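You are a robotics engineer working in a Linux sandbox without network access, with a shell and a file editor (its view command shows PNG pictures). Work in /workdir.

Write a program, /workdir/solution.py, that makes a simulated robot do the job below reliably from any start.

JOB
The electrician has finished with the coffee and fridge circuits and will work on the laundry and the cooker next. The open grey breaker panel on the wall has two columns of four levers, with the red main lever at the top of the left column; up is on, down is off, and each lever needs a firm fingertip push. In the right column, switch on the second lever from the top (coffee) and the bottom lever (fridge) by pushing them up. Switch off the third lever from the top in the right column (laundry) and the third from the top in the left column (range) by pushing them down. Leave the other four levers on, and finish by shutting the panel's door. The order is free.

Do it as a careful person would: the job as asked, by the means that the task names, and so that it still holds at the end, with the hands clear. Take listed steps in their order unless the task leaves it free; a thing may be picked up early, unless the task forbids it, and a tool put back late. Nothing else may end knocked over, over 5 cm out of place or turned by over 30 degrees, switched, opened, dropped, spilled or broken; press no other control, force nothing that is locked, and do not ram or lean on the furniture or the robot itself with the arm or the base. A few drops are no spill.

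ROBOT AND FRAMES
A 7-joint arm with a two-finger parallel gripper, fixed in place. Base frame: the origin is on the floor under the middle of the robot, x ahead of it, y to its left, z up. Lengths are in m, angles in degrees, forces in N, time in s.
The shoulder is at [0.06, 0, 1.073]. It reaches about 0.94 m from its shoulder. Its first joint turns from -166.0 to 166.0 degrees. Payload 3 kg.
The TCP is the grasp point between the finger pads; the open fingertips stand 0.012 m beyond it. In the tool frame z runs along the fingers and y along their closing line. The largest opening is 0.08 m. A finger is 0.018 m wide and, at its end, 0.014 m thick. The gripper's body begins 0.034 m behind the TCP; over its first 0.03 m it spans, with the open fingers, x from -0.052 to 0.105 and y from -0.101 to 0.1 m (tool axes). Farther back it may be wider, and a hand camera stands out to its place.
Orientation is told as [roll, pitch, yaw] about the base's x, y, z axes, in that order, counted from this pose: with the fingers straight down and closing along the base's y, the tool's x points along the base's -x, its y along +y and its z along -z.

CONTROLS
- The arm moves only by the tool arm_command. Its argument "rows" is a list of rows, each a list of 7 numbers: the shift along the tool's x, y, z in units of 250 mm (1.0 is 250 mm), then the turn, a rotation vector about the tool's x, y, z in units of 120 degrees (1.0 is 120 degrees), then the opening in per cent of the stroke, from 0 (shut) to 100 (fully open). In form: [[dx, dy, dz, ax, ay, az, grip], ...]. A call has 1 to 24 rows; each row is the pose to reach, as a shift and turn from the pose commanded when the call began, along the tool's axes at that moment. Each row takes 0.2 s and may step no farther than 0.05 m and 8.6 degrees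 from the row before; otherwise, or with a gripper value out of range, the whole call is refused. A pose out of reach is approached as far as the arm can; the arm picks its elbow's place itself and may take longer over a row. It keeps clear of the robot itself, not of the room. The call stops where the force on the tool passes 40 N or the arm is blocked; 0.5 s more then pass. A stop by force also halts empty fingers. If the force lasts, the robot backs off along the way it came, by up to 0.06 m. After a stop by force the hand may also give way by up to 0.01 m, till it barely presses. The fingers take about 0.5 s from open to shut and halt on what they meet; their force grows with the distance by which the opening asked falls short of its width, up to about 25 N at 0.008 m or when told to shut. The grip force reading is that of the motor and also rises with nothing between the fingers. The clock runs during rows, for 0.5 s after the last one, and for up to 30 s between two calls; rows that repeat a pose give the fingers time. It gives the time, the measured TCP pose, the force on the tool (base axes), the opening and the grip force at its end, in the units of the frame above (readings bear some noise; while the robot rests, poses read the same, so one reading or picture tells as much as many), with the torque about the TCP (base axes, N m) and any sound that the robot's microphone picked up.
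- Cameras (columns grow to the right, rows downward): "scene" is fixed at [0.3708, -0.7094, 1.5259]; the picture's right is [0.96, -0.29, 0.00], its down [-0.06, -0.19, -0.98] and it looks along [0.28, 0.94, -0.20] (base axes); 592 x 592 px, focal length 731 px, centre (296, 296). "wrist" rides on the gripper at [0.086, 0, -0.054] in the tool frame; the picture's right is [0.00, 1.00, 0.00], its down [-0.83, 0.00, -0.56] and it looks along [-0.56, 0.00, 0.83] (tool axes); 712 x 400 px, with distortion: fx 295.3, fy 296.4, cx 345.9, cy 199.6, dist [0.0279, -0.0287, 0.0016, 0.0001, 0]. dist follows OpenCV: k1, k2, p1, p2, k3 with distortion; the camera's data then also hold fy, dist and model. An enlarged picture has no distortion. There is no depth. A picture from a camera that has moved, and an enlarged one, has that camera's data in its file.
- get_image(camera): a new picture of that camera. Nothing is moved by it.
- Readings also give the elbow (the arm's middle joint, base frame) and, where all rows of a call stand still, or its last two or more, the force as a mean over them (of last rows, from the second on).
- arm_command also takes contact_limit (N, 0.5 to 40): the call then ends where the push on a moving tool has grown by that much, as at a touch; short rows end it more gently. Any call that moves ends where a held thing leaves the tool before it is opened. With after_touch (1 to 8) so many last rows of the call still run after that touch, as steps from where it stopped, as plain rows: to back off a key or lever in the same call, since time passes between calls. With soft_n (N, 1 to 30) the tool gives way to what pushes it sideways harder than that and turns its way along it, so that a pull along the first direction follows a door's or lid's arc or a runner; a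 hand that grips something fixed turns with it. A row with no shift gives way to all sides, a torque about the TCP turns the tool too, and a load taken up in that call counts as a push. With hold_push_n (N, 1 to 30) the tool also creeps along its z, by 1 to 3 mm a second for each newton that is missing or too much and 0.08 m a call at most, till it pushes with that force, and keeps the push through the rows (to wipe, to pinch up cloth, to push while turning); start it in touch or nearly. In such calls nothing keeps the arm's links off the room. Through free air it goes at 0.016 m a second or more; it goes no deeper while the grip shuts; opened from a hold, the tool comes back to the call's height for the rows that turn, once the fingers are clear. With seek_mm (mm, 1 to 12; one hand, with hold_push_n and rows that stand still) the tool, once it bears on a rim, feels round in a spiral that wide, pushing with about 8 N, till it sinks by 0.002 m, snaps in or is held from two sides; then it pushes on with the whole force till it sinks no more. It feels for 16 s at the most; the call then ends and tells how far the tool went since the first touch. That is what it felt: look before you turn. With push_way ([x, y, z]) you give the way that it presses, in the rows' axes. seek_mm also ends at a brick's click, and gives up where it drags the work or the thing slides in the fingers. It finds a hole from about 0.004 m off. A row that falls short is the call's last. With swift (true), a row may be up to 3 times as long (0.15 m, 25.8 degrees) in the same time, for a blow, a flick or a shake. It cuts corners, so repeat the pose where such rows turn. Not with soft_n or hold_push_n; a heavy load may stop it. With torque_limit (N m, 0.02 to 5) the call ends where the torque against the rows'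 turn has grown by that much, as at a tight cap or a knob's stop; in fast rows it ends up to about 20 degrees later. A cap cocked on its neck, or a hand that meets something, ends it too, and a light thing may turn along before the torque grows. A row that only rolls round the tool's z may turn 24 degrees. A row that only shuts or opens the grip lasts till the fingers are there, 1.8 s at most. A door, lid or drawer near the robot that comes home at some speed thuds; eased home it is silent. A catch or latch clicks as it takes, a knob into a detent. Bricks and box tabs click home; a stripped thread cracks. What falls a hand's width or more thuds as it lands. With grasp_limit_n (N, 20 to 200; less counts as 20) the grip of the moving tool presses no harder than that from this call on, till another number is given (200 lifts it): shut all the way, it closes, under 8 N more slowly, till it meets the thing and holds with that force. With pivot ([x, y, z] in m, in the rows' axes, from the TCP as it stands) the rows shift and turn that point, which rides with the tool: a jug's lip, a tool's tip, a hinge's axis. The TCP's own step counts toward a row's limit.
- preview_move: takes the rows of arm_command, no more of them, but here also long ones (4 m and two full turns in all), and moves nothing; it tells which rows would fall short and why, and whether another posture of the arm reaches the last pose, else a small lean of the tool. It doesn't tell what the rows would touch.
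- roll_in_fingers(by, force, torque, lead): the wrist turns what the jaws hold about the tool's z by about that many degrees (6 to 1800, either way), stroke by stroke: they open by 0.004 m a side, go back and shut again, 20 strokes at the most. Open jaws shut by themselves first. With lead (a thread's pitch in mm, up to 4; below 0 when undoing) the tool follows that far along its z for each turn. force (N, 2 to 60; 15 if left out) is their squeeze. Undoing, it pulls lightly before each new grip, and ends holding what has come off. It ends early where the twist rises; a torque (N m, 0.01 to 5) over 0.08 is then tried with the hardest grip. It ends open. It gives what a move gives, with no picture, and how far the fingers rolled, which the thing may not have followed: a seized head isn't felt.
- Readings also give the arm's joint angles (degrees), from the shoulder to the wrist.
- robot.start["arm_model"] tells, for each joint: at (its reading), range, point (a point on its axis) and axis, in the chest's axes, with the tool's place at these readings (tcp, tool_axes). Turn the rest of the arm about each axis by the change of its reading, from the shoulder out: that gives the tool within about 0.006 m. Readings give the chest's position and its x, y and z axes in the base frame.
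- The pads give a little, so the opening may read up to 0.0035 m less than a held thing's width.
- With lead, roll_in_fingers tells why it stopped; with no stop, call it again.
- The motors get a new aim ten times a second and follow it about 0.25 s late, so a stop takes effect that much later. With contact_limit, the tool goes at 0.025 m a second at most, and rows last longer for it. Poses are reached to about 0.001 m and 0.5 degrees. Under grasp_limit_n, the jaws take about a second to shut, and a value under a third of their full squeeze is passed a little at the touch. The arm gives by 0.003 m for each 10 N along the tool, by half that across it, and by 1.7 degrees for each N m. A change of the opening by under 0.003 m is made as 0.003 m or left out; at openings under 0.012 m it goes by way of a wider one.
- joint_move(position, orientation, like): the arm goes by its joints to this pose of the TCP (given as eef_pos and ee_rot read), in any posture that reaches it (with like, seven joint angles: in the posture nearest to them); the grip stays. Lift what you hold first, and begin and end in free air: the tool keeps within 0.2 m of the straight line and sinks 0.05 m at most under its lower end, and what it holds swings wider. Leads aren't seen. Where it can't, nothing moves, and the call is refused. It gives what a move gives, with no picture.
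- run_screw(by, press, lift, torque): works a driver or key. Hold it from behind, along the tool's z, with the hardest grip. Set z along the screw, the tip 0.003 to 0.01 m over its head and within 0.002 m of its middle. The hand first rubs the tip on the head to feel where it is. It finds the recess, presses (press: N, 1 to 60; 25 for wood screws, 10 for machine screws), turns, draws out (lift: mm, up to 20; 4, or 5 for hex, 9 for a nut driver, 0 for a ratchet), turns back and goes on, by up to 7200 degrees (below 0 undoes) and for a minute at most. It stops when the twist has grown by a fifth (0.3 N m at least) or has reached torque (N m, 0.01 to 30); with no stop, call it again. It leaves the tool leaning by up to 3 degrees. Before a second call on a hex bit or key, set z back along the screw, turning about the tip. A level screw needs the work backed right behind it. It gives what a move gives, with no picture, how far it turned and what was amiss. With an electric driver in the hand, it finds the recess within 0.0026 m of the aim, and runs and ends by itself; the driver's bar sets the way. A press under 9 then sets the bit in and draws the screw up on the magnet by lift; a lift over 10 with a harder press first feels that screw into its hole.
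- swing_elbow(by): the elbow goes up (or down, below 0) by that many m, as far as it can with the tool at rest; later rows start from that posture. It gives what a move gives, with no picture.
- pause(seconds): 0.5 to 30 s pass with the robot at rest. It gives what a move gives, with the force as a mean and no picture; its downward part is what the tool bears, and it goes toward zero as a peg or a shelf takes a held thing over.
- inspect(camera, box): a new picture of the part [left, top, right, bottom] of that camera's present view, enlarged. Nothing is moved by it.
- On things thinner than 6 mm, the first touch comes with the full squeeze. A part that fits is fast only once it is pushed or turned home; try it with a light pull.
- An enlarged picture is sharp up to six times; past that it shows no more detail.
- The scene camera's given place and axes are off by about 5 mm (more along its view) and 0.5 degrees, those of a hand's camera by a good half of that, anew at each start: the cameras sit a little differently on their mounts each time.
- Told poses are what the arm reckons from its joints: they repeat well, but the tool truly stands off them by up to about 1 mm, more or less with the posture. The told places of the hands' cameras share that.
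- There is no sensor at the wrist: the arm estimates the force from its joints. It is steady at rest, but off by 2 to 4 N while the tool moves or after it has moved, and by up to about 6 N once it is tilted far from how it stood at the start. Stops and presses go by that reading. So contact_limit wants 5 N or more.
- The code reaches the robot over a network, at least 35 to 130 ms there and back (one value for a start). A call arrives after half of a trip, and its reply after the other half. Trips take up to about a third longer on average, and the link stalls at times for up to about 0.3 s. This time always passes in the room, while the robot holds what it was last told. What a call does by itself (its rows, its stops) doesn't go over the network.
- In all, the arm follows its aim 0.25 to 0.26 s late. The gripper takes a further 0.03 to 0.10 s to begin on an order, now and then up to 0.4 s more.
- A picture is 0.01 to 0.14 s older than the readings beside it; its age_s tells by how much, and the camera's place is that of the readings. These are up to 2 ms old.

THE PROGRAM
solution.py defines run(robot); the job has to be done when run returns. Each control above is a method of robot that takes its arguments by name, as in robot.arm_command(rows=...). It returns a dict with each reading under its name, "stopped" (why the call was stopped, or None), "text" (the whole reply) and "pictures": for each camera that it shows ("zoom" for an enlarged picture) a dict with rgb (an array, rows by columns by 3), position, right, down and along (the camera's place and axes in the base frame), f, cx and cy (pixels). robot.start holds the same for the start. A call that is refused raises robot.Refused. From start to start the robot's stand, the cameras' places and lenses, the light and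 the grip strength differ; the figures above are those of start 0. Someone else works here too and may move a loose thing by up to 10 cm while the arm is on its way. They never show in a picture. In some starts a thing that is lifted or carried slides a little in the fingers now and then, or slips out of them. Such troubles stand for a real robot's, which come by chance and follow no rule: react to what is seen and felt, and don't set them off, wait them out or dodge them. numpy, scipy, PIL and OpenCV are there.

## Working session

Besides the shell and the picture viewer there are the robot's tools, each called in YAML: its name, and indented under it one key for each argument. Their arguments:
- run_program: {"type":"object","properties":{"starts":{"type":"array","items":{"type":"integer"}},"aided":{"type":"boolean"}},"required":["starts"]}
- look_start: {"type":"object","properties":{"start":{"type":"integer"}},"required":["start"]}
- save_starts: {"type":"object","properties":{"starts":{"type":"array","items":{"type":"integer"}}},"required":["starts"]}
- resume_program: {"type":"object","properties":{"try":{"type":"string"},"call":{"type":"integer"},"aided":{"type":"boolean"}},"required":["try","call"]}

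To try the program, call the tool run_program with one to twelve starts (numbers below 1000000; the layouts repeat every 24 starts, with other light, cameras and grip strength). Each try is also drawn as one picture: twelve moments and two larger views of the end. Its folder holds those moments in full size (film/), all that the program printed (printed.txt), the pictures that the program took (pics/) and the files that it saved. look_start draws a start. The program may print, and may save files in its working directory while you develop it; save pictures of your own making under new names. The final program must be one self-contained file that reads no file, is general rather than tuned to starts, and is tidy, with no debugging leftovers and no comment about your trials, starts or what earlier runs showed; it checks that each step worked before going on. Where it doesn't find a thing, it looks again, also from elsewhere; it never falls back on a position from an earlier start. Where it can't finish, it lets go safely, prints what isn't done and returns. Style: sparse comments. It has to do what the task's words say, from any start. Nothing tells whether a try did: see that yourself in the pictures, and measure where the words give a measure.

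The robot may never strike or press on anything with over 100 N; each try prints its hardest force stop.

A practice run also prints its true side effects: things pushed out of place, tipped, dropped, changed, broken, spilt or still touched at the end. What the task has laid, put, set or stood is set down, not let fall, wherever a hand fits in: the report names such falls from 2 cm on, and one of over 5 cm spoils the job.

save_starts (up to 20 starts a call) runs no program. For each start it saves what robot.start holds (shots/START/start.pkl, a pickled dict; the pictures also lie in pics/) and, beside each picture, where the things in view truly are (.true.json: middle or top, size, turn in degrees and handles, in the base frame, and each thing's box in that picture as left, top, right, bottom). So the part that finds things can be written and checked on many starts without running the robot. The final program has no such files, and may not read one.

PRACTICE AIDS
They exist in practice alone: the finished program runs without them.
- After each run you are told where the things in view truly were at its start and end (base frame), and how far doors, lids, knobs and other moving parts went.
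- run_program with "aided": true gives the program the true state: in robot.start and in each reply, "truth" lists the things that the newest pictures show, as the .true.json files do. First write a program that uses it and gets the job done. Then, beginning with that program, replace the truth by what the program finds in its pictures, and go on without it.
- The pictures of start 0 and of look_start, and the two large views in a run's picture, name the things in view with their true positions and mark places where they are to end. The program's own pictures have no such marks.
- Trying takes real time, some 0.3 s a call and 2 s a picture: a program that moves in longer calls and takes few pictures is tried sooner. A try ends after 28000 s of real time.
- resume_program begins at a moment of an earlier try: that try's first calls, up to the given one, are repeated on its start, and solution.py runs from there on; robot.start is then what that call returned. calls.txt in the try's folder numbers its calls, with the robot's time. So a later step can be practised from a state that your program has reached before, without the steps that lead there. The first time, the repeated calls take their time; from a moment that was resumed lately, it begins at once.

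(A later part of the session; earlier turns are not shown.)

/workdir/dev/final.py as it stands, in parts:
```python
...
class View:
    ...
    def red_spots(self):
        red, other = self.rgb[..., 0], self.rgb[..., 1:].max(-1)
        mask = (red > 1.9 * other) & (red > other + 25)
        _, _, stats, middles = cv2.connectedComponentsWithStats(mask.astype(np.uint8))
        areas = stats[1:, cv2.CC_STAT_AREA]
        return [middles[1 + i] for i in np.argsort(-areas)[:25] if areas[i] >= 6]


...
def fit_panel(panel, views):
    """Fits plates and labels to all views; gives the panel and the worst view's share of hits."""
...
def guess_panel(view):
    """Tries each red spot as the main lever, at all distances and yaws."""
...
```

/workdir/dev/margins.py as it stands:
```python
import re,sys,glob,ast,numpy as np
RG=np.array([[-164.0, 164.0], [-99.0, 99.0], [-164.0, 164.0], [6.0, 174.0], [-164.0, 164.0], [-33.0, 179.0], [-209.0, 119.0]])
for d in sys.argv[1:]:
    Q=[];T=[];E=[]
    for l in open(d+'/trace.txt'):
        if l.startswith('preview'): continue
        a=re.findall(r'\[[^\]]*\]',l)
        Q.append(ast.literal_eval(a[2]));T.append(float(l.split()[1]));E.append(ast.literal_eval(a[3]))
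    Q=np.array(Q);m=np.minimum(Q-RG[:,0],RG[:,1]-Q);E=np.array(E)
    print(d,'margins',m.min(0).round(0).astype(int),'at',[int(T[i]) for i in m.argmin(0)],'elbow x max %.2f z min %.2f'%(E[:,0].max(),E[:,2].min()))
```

run_program:
  starts: [14,62,38,6,7,25]

```text
start 14: the program ran to its end; ended at 230 s after 138 calls; force stops 0; side effects: none; picture: runs/020_start14/film.png
truly, at the start (base frame, m): coffee breaker middle [0.515, 0.225, 1.378], turned to -25.0 degrees (shut -25.0, open 25.0); fridge breaker middle [0.515, 0.225, 1.178], turned to -25.0 degrees (shut -25.0, open 25.0); laundry breaker middle [0.515, 0.225, 1.292], turned to 25.0 degrees (shut -25.0, open 25.0); range breaker middle [0.515, 0.375, 1.292], turned to 25.0 degrees (shut -25.0, open 25.0); breaker panel door middle [0.344, 0.542, 1.35], turned to 120.0 degrees (shut 0.0, open 120.0); lights breaker middle [0.515, 0.225, 1.492], turned to 25.0 degrees (shut -25.0, open 25.0); main breaker middle [0.515, 0.375, 1.492], turned to 25.0 degrees (shut -25.0, open 25.0); counter breaker middle [0.515, 0.375, 1.392], turned to 25.0 degrees (shut -25.0, open 25.0); pantry breaker middle [0.515, 0.375, 1.192], turned to 25.0 degrees (shut -25.0, open 25.0)
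truly, at the end (base frame, m): breaker panel door middle [0.49, 0.298, 1.35], turned to -0.0 degrees (shut 0.0, open 120.0)
truly, parts that move: coffee breaker turns from -25 (shut) to 25 (open) degrees: -25 at the start, -25 to 25 on the way, 25 at the end; fridge breaker turns from -25 (shut) to 25 (open) degrees: -25 at the start, -25 to 25 on the way, 25 at the end; laundry breaker turns from -25 (shut) to 25 (open) degrees: 25 at the start, -25 to 25 on the way, -25 at the end; range breaker turns from -25 (shut) to 25 (open) degrees: 25 at the start, -25 to 25 on the way, -25 at the end; breaker panel door turns from 0 (shut) to 120 (open) degrees: 120 at the start, -0 to 120 on the way, -0 at the end; lights breaker turns from -25 (shut) to 25 (open) degrees: 25 at the start, 25 to 25 on the way, 25 at the end; main breaker turns from -25 (shut) to 25 (open) degrees: 25 at the start, 25 to 25 on the way, 25 at the end; counter breaker turns from -25 (shut) to 25 (open) degrees: 25 at the start, 25 to 25 on the way, 25 at the end
cut after 38
fit 1 0.5283 0.2981 1.3336 -0.01 hits 0.79
fit 3 0.5283 0.3015 1.3336 0.25 hits 0.78
push ('right', 2) True max force 31.6
push ('right', 4) True max force 28.7
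push ('right', 3) True max force 24.6
push ('left', 3) True max force 31.5
fit 4 0.5292 0.3019 1.3342 0.22 hits 0.77
levers [27, 22, -26, 26, 27, 25, -27, 25]
door 119.5
   cut at [0.1986, 0.3396, 1.2043]
swing_door -0.135 10 25 [83.0, -68.7, -38.1, 159.1, -100.4, 70.1, 85.7] max force 6.5
   arm_command 218.1 [0.4683, 0.1614, 1.2051] ['heard: click']
   arm_command 221.2 [0.4722, 0.161, 1.2052] ['stopped in row 13: the force on the tool changed by as much as was asked; the commanded po']
press_door True [82.3, -72.8, -27.9, 160.0, -90.6, 74.8, 82.2] max force 4.2
door 0.5
Done: coffee and fridge are on, laundry and range are off, the door is shut.

start 62: the program ran to its end; ended at 271 s after 155 calls; force stops 0; side effects: none; picture: runs/020_start62/film.png
truly, at the start (base frame, m): coffee breaker middle [0.516, 0.225, 1.378], turned to -25.0 degrees (shut -25.0, open 25.0); fridge breaker middle [0.516, 0.225, 1.178], turned to -25.0 degrees (shut -25.0, open 25.0); laundry breaker middle [0.516, 0.225, 1.292], turned to 25.0 degrees (shut -25.0, open 25.0); range breaker middle [0.516, 0.375, 1.292], turned to 25.0 degrees (shut -25.0, open 25.0); breaker panel door middle [0.344, 0.541, 1.35], turned to 120.0 degrees (shut 0.0, open 120.0); main breaker middle [0.516, 0.375, 1.492], turned to 25.0 degrees (shut -25.0, open 25.0); lights breaker middle [0.516, 0.225, 1.492], turned to 25.0 degrees (shut -25.0, open 25.0); counter breaker middle [0.516, 0.375, 1.392], turned to 25.0 degrees (shut -25.0, open 25.0)
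truly, at the end (base frame, m): breaker panel door middle [0.49, 0.298, 1.35], turned to -0.0 degrees (shut 0.0, open 120.0)
truly, parts that move: coffee breaker turns from -25 (shut) to 25 (open) degrees: -25 at the start, -25 to 25 on the way, 25 at the end; fridge breaker turns from -25 (shut) to 25 (open) degrees: -25 at the start, -25 to 25 on the way, 25 at the end; laundry breaker turns from -25 (shut) to 25 (open) degrees: 25 at the start, -25 to 25 on the way, -25 at the end; range breaker turns from -25 (shut) to 25 (open) degrees: 25 at the start, -25 to 25 on the way, -25 at the end; breaker panel door turns from 0 (shut) to 120 (open) degrees: 120 at the start, -0 to 120 on the way, -0 at the end; main breaker turns from -25 (shut) to 25 (open) degrees: 25 at the start, 25 to 25 on the way, 25 at the end; lights breaker turns from -25 (shut) to 25 (open) degrees: 25 at the start, 25 to 25 on the way, 25 at the end; counter breaker turns from -25 (shut) to 25 (open) degrees: 25 at the start, 25 to 25 on the way, 25 at the end
cut after 6
fit 1 0.5471 0.3050 1.3313 10.50 hits 0.39
fit 1 0.5336 0.3019 1.3320 0.50 hits 0.41
fit 1 0.5351 0.2989 1.3315 -0.09 hits 0.86
fit 3 0.5312 0.2991 1.3350 0.08 hits 0.86
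push ('right', 2) True max force 29.0
push ('right', 4) True max force 28.7
push ('right', 3) True max force 28.1
push ('left', 3) True max force 33.3
fit 4 0.5309 0.2991 1.3350 0.05 hits 0.83
levers [21, 22, -26, 25, 27, 23, -26, 25]
door 119.75
   cut at [0.1895, 0.6014, 1.2051]
swing_door -0.135 10 25 [33.5, -48.3, -9.6, 158.5, -81.5, 27.9, 85.7] max force 8.4
   arm_command 259.8 [0.4722, 0.1568, 1.2043] ['heard: click']
   arm_command 261.3 [0.4721, 0.1568, 1.2044] ['stopped in row 5: the force on the tool changed by as much as was asked; the commanded pos']
press_door True [38.1, -60.6, -6.3, 161.7, -67.9, 37.0, 74.1] max force 3.2
door 0.5
Done: coffee and fridge are on, laundry and range are off, the door is shut.

start 38: the program ran to its end; ended at 246 s after 140 calls; force stops 0; side effects: none; picture: runs/020_start38/film.png
truly, at the start (base frame, m): coffee breaker middle [0.516, 0.225, 1.378], turned to -25.0 degrees (shut -25.0, open 25.0); fridge breaker middle [0.516, 0.225, 1.178], turned to -25.0 degrees (shut -25.0, open 25.0); laundry breaker middle [0.516, 0.225, 1.292], turned to 25.0 degrees (shut -25.0, open 25.0); range breaker middle [0.516, 0.375, 1.292], turned to 25.0 degrees (shut -25.0, open 25.0); breaker panel door middle [0.344, 0.541, 1.35], turned to 120.0 degrees (shut 0.0, open 120.0); main breaker middle [0.516, 0.375, 1.492], turned to 25.0 degrees (shut -25.0, open 25.0); counter breaker middle [0.516, 0.375, 1.392], turned to 25.0 degrees (shut -25.0, open 25.0)
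truly, at the end (base frame, m): breaker panel door middle [0.49, 0.298, 1.35], turned to -0.0 degrees (shut 0.0, open 120.0)
truly, parts that move: coffee breaker turns from -25 (shut) to 25 (open) degrees: -25 at the start, -25 to 25 on the way, 25 at the end; fridge breaker turns from -25 (shut) to 25 (open) degrees: -25 at the start, -25 to 25 on the way, 25 at the end; laundry breaker turns from -25 (shut) to 25 (open) degrees: 25 at the start, -25 to 25 on the way, -25 at the end; range breaker turns from -25 (shut) to 25 (open) degrees: 25 at the start, -25 to 25 on the way, -25 at the end; breaker panel door turns from 0 (shut) to 120 (open) degrees: 120 at the start, -0 to 120 on the way, -0 at the end; main breaker turns from -25 (shut) to 25 (open) degrees: 25 at the start, 25 to 25 on the way, 25 at the end; counter breaker turns from -25 (shut) to 25 (open) degrees: 25 at the start, 25 to 25 on the way, 25 at the end; lights breaker turns from -25 (shut) to 25 (open) degrees: 25 at the start, 25 to 25 on the way, 25 at the end
cut after 10
fit 1 0.5305 0.2968 1.3315 0.05 hits 0.82
fit 3 0.5285 0.2993 1.3335 0.15 hits 0.82
push ('right', 2) True max force 30.3
push ('right', 4) True max force 28.7
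push ('right', 3) True max force 31.0
push ('left', 3) True max force 32.0
fit 4 0.5284 0.2993 1.3334 0.11 hits 0.81
levers [26, 22, -25, 26, 30, 27, -25, 25]
door 119.75
   cut at [0.1768, 0.5681, 1.2031]
swing_door -0.135 10 25 [72.7, -61.9, -33.8, 158.6, -96.4, 59.2, 86.4] max force 6.7
   arm_command 233.9 [0.4712, 0.1586, 1.2039] ['heard: click']
   arm_command 236.1 [0.4719, 0.1586, 1.2042] ['stopped in row 8: the force on the tool changed by as much as was asked; the commanded pos']
press_door True [71.4, -68.4, -23.7, 160.2, -85.7, 64.4, 81.1] max force 4.3
door 0.5
Done: coffee and fridge are on, laundry and range are off, the door is shut.

start 6: the program ran to its end; ended at 230 s after 130 calls; force stops 0; side effects: none; picture: runs/020_start6/film.png
truly, at the start (base frame, m): coffee breaker middle [0.765, -0.075, 1.378], turned to -25.0 degrees (shut -25.0, open 25.0); fridge breaker middle [0.765, -0.075, 1.178], turned to -25.0 degrees (shut -25.0, open 25.0); laundry breaker middle [0.765, -0.075, 1.292], turned to 25.0 degrees (shut -25.0, open 25.0); range breaker middle [0.765, 0.075, 1.292], turned to 25.0 degrees (shut -25.0, open 25.0); breaker panel door middle [0.594, 0.242, 1.35], turned to 120.0 degrees (shut 0.0, open 120.0)
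truly, at the end (base frame, m): breaker panel door middle [0.74, -0.002, 1.35], turned to -0.0 degrees (shut 0.0, open 120.0)
truly, parts that move: coffee breaker turns from -25 (shut) to 25 (open) degrees: -25 at the start, -25 to 25 on the way, 25 at the end; fridge breaker turns from -25 (shut) to 25 (open) degrees: -25 at the start, -25 to 25 on the way, 25 at the end; laundry breaker turns from -25 (shut) to 25 (open) degrees: 25 at the start, -25 to 25 on the way, -25 at the end; range breaker turns from -25 (shut) to 25 (open) degrees: 25 at the start, -25 to 25 on the way, -25 at the end; breaker panel door turns from 0 (shut) to 120 (open) degrees: 120 at the start, -0 to 120 on the way, -0 at the end; counter breaker turns from -25 (shut) to 25 (open) degrees: 25 at the start, 25 to 25 on the way, 25 at the end; main breaker turns from -25 (shut) to 25 (open) degrees: 25 at the start, 25 to 25 on the way, 25 at the end; lights breaker turns from -25 (shut) to 25 (open) degrees: 25 at the start, 25 to 25 on the way, 25 at the end
cut after 37
fit 1 0.7830 -0.0010 1.3328 0.16 hits 0.97
fit 3 0.7811 -0.0002 1.3340 0.08 hits 0.95
push ('right', 2) True max force 17.2
push ('right', 4) True max force 18.8
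push ('right', 3) True max force 28.6
push ('left', 3) True max force 31.2
fit 4 0.7813 -0.0001 1.3340 0.09 hits 0.88
levers [25, 22, -26, 24, 27, 23, -26, 25]
door 119.75
   cut at [0.447, 0.0523, 1.4538]
swing_door 0.115 -30 25 [55.2, -16.7, -59.8, 99.3, -7.8, 24.7, -7.6] max force 8.0
   arm_command 218.6 [0.7207, -0.1402, 1.4545] ['heard: click']
   arm_command 220.7 [0.722, -0.1399, 1.4547] ['stopped in row 7: the force on the tool changed by as much as was asked; the commanded pos']
press_door True [47.1, -24.3, -49.3, 100.9, -15.8, 30.3, -2.9] max force 9.1
door 0.5
Done: coffee and fridge are on, laundry and range are off, the door is shut.

start 7: the program ran to its end; ended at 221 s after 134 calls; force stops 0; side effects: none; picture: runs/020_start7/film.png
truly, at the start (base frame, m): coffee breaker middle [0.765, 0.025, 1.378], turned to -25.0 degrees (shut -25.0, open 25.0); fridge breaker middle [0.765, 0.025, 1.178], turned to -25.0 degrees (shut -25.0, open 25.0); laundry breaker middle [0.765, 0.025, 1.292], turned to 25.0 degrees (shut -25.0, open 25.0); range breaker middle [0.765, 0.175, 1.292], turned to 25.0 degrees (shut -25.0, open 25.0); breaker panel door middle [0.594, 0.342, 1.35], turned to 120.0 degrees (shut 0.0, open 120.0)
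truly, at the end (base frame, m): breaker panel door middle [0.74, 0.098, 1.35], turned to -0.0 degrees (shut 0.0, open 120.0)
truly, parts that move: coffee breaker turns from -25 (shut) to 25 (open) degrees: -25 at the start, -25 to 25 on the way, 25 at the end; fridge breaker turns from -25 (shut) to 25 (open) degrees: -25 at the start, -25 to 25 on the way, 25 at the end; laundry breaker turns from -25 (shut) to 25 (open) degrees: 25 at the start, -25 to 25 on the way, -25 at the end; range breaker turns from -25 (shut) to 25 (open) degrees: 25 at the start, -25 to 25 on the way, -25 at the end; breaker panel door turns from 0 (shut) to 120 (open) degrees: 120 at the start, -0 to 120 on the way, -0 at the end; lights breaker turns from -25 (shut) to 25 (open) degrees: 25 at the start, 25 to 25 on the way, 25 at the end; counter breaker turns from -25 (shut) to 25 (open) degrees: 25 at the start, 25 to 25 on the way, 25 at the end; main breaker turns from -25 (shut) to 25 (open) degrees: 25 at the start, 25 to 25 on the way, 25 at the end
cut after 34
fit 1 0.7784 0.1030 1.3363 0.16 hits 0.93
fit 3 0.7806 0.1007 1.3354 0.02 hits 0.89
push ('right', 2) True max force 31.4
push ('right', 4) True max force 30.1
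push ('right', 3) True max force 24.1
push ('left', 3) True max force 19.9
fit 4 0.7804 0.1008 1.3353 0.03 hits 0.79
levers [21, 21, -27, 24, 27, 23, -27, 24]
door 119.25
   cut at [0.4394, 0.1737, 1.4546]
swing_door 0.115 0 25 [62.2, -21.1, -55.9, 101.6, -34.1, 26.6, 19.0] max force 3.3
   arm_command 209.0 [0.7185, -0.0401, 1.4555] ['heard: click']
   arm_command 211.7 [0.7219, -0.0402, 1.4555] ['stopped in row 11: the force on the tool changed by as much as was asked; the commanded po']
press_door True [55.0, -27.2, -45.7, 102.9, -37.2, 33.0, 20.3] max force 3.1
door 0.25
Done: coffee and fridge are on, laundry and range are off, the door is shut.

start 25: the program ran to its end; ended at 225 s after 137 calls; force stops 0; side effects: none; picture: runs/020_start25/film.png
truly, at the start (base frame, m): coffee breaker middle [0.765, 0.025, 1.378], turned to -25.0 degrees (shut -25.0, open 25.0); fridge breaker middle [0.765, 0.025, 1.178], turned to -25.0 degrees (shut -25.0, open 25.0); laundry breaker middle [0.765, 0.025, 1.292], turned to 25.0 degrees (shut -25.0, open 25.0); range breaker middle [0.765, 0.175, 1.292], turned to 25.0 degrees (shut -25.0, open 25.0); breaker panel door middle [0.594, 0.342, 1.35], turned to 120.0 degrees (shut 0.0, open 120.0); lights breaker middle [0.765, 0.025, 1.492], turned to 25.0 degrees (shut -25.0, open 25.0)
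truly, at the end (base frame, m): breaker panel door middle [0.74, 0.098, 1.35], turned to -0.0 degrees (shut 0.0, open 120.0)
truly, parts that move: coffee breaker turns from -25 (shut) to 25 (open) degrees: -25 at the start, -25 to 25 on the way, 25 at the end; fridge breaker turns from -25 (shut) to 25 (open) degrees: -25 at the start, -25 to 25 on the way, 25 at the end; laundry breaker turns from -25 (shut) to 25 (open) degrees: 25 at the start, -25 to 25 on the way, -25 at the end; range breaker turns from -25 (shut) to 25 (open) degrees: 25 at the start, -25 to 25 on the way, -25 at the end; breaker panel door turns from 0 (shut) to 120 (open) degrees: 120 at the start, -0 to 120 on the way, -0 at the end; lights breaker turns from -25 (shut) to 25 (open) degrees: 25 at the start, 25 to 25 on the way, 25 at the end; counter breaker turns from -25 (shut) to 25 (open) degrees: 25 at the start, 25 to 25 on the way, 25 at the end; main breaker turns from -25 (shut) to 25 (open) degrees: 25 at the start, 25 to 25 on the way, 25 at the end
cut after 34
fit 1 0.7813 0.0993 1.3345 0.08 hits 0.95
fit 3 0.7789 0.1003 1.3343 -0.10 hits 0.92
push ('right', 2) True max force 26.1
push ('right', 4) True max force 26.3
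push ('right', 3) True max force 30.1
push ('left', 3) True max force 31.3
fit 4 0.7788 0.1005 1.3342 -0.09 hits 0.80
levers [21, 21, -25, 23, 24, 21, -27, 24]
door 119.5
   cut at [0.4376, 0.1746, 1.4544]
swing_door 0.115 0 25 [62.0, -21.3, -55.6, 101.7, -34.6, 26.9, 18.8] max force 3.7
   arm_command 213.1 [0.717, -0.0395, 1.4551] ['heard: click']
   arm_command 216.3 [0.7218, -0.0402, 1.4553] ['stopped in row 13: the force on the tool changed by as much as was asked; the commanded po']
press_door True [56.3, -27.6, -46.3, 102.7, -38.6, 33.5, 20.6] max force 4.6
door 0.5
Done: coffee and fridge are on, laundry and range are off, the door is shut.
```

```bash
cd /workdir && python dev/margins.py runs/020_start{14,62,38,6,7,25}; cat > dev/t5.py <<'EOF'
import sys, pickle, numpy as np, time
sys.path.insert(0,'dev')
from final import *
from PIL import Image
pics,log=pickle.load(open('runs/020_start62/data.pkl','rb'))
pics0,_=pickle.load(open('runs/019_start62/data.pkl','rb'))
ims=[]
for p in [pics0[0]]+pics[:3]:
    v=View(p); t=time.time(); g=guess_panel(v); t1=time.time()-t
    print('guess',g.state[:4].round(4), 'time %.2f'%t1)
    for k in range(3):
        t=time.time(); g,h=fit_panel(g,[v]); print('   ',g.state[:4].round(4),round(h,2),'time %.2f'%(time.time()-t))
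    ims.append(np.asarray(p['rgb']))
Image.fromarray(np.vstack([np.hstack(ims[:2]),np.hstack(ims[2:])])).save('dev/look62.png')
EOF
python dev/t5.py
```

```text
runs/020_start14 margins [57  4 60  8 60 44 11] at [201, 230, 186, 209, 221, 150, 204] elbow x max 0.12 z min 1.12
runs/020_start62 margins [75  6 60  9 79 45 11] at [41, 204, 228, 249, 259, 191, 238] elbow x max 0.12 z min 1.13
runs/020_start38 margins [77  4 61  9 65 43 11] at [17, 245, 200, 223, 236, 163, 218] elbow x max 0.07 z min 1.12
runs/020_start6 margins [23 36 30 32 70 16 55] at [118, 7, 118, 13, 154, 62, 187] elbow x max 0.20 z min 1.27
runs/020_start7 margins [92 30 79 35 62 21 15] at [220, 220, 178, 5, 58, 147, 58] elbow x max 0.19 z min 1.23
runs/020_start25 margins [92 30 78 35 60 21 13] at [216, 225, 182, 5, 59, 152, 59] elbow x max 0.19 z min 1.23Traceback (most recent call last):
  File "/workdir/dev/t5.py", line 10, in <module>
    print('guess',g.state[:4].round(4), 'time %.2f'%t1)
                  ^^^^^^^
AttributeError: 'NoneType' object has no attribute 'state'
```

View /workdir/dev/look62.png

```text
The path /workdir/dev/look62.png does not exist. Please provide a valid path.
```

```bash
cd /workdir && cat > dev/t5.py <<'EOF'
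import sys, pickle, numpy as np, time
sys.path.insert(0,'dev')
from final import *
from PIL import Image
pics,log=pickle.load(open('runs/020_start62/data.pkl','rb'))
pics0,_=pickle.load(open('runs/019_start62/data.pkl','rb'))
print(len(pics),len(pics0))
ims=[]
for p in pics0[:2]+pics[:4]:
    v=View(p); t=time.time(); g=guess_panel(v); t1=time.time()-t
    ims.append(np.asarray(p['rgb']))
    print('pos',v.position.round(3),v.axes[2].round(2),'spots',[s.round(0).tolist() for s in v.red_spots()][:4])
    if g is None: print('none'); continue
    print('guess',g.state[:4].round(4), 'time %.2f'%t1)
    for k in range(3):
        t=time.time(); g,h=fit_panel(g,[v]); print('   ',g.state[:4].round(4),round(h,2),'time %.2f'%(time.time()-t))
Image.fromarray(np.vstack([np.hstack(ims[:2]),np.hstack(ims[2:4]),np.hstack(ims[4:6])])).save('dev/look62.png')
EOF
python dev/t5.py
```

```text
11 7
pos [ 0.309 -0.     1.38 ] [1.   0.   0.03] spots [[48.0, 152.0], [1.0, 94.0], [7.0, 36.0], [207.0, 156.0]]
none
pos [0.25  0.16  1.349] [ 0.77  0.64 -0.  ] spots [[338.0, 320.0]]
guess [0.5364 0.2983 1.3231 0.    ] time 0.06
    [ 0.5348  0.3009  1.333  -0.1122] 0.81 time 0.10
    [ 0.5348  0.3009  1.333  -0.109 ] 0.81 time 0.08
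    [ 0.5348  0.3009  1.333  -0.1074] 0.81 time 0.08
pos [ 0.309 -0.     1.379] [1.   0.   0.03] spots [[48.0, 153.0], [1.0, 96.0], [8.0, 31.0], [206.0, 156.0]]
none
pos [0.25  0.16  1.349] [0.77 0.64 0.  ] spots [[339.0, 318.0]]
guess [ 0.5638  0.3117  1.3258 18.    ] time 0.05
    [ 0.5471  0.305   1.3313 10.4962] 0.39 time 0.11
    [5.3480e-01 3.0100e-01 1.3329e+00 4.0000e-04] 0.81 time 0.09
    [5.3480e-01 3.0100e-01 1.3329e+00 6.0000e-04] 0.81 time 0.09
pos [0.294 0.085 1.349] [ 0.94  0.34 -0.  ] spots []
none
pos [ 0.276 -0.125  1.38 ] [ 0.87 -0.5  -0.  ] spots [[459.0, 169.0], [151.0, 116.0], [186.0, 126.0], [197.0, 160.0]]
none
```

View /workdir/dev/look62.png

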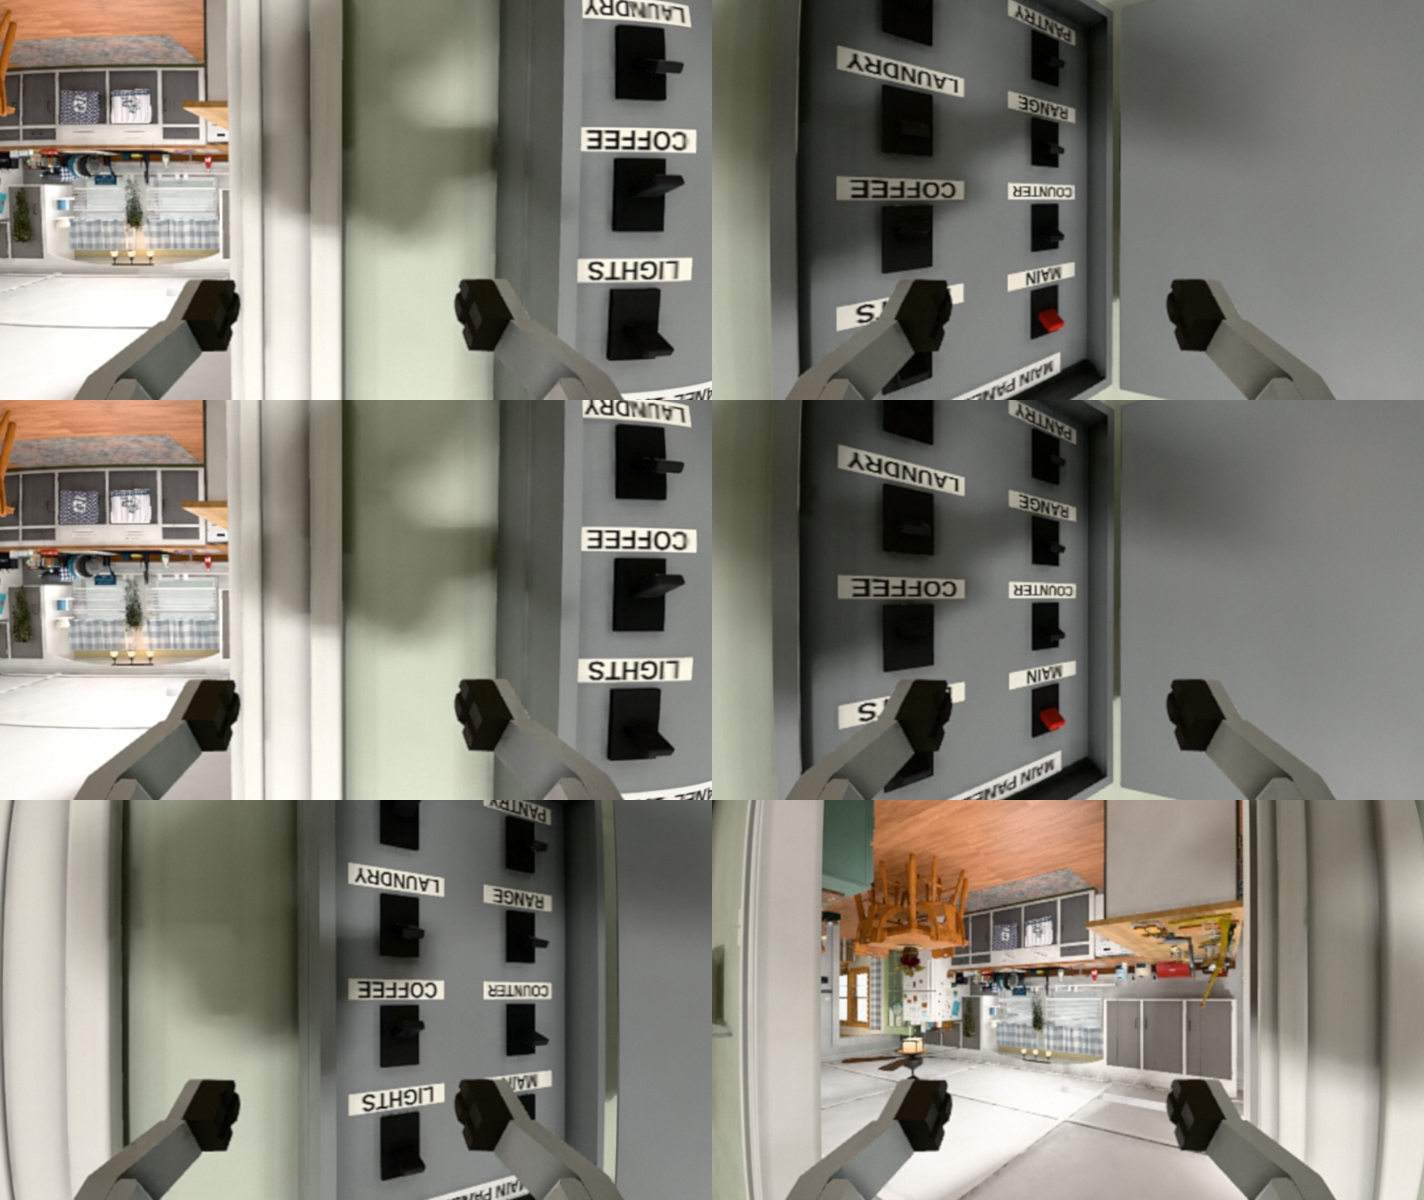

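```bash
cd /workdir && cat > dev/t6.py <<'EOF'
import sys, pickle, glob, numpy as np
sys.path.insert(0,'dev')
from final import *
from multiprocessing import Pool
def job(f):
    out=[]
    try: pics,log=pickle.load(open(f,'rb'))
    except Exception as e: return out
    for i,p in enumerate(pics):
        v=View(p); g=guess_panel(v)
        if g is None: continue
        row=[f[5:-9],i,g.state[:4].copy()]
        for k in range(3):
            g,h=fit_panel(g,[v]); row.append((g.state[:4].copy(),h))
        out.append(row)
    return out
def good(s):
    T=np.array([[.78,0,1.335],[.78,.05,1.335],[.78,.1,1.335],[.53,.3,1.335]])
    return np.linalg.norm(T-s[:3],axis=1).min()<0.012 and abs(s[3])<2
if __name__=='__main__':
    fs=sorted(glob.glob('runs/*/data.pkl'))
    rows=sum(Pool(4).map(job,fs),[])
    print(len(fs),len(rows))
    for k in range(3):
        G=[r[3+k][1] for r in rows if good(r[3+k][0])]; B=[r[3+k][1] for r in rows if not good(r[3+k][0])]
        print('pass',k+1,'good',len(G),'min hits',np.sort(G)[:6].round(2),'bad',len(B),'max hits',np.sort(B)[::-1][:8].round(2))
    for r in rows:
        if not good(r[3][0]): print(r[0],r[1],r[2].round(3),[(s.round(3).tolist(),round(h,2)) for s,h in r[3:]])
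EOF
python dev/t6.py 2>&1 | cut -c1-260 | head -50
```

```text
multiprocessing.pool.RemoteTraceback: 
"""
Traceback (most recent call last):
  File "/workdir/dev/t6.py", line 10, in job
    v=View(p); g=guess_panel(v)
  File "/workdir/dev/final.py", line 186, in __init__
    self.rgb = np.asarray(picture["rgb"], float)
                          ~~~~~~~^^^^^^^
IndexError: invalid index to scalar variable.
"""

The above exception was the direct cause of the following exception:

Traceback (most recent call last):
  File "/workdir/dev/t6.py", line 22, in <module>
    rows=sum(Pool(4).map(job,fs),[])
             ~~~~~~~~~~~^^^^^^^^
IndexError: invalid index to scalar variable.
```

```bash
cd /workdir && sed -i "s/        v=View(p); g=guess_panel(v)/        if not isinstance(p,dict): continue\n        v=View(p); g=guess_panel(v)/" dev/t6.py && python dev/t6.py 2>&1 | cut -c1-260 | head -50
```

```text
42 194
pass 1 good 192 min hits [0.41 0.41 0.68 0.68 0.72 0.74] bad 2 max hits [0.39 0.28]
pass 2 good 194 min hits [0.41 0.41 0.68 0.68 0.72 0.74] bad 0 max hits []
pass 3 good 194 min hits [0.4  0.41 0.68 0.68 0.72 0.73] bad 0 max hits []
017_start62 1 [ 0.564  0.312  1.326 18.   ] [([0.552, 0.308, 1.331, 12.782], np.float64(0.28)), ([0.534, 0.301, 1.333, -0.036], np.float64(0.8)), ([0.534, 0.301, 1.333, -0.039], np.float64(0.8))]
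020_start62 1 [ 0.564  0.312  1.326 18.   ] [([0.547, 0.305, 1.331, 10.496], np.float64(0.39)), ([0.535, 0.301, 1.333, 0.0], np.float64(0.81)), ([0.535, 0.301, 1.333, 0.001], np.float64(0.81))]
```

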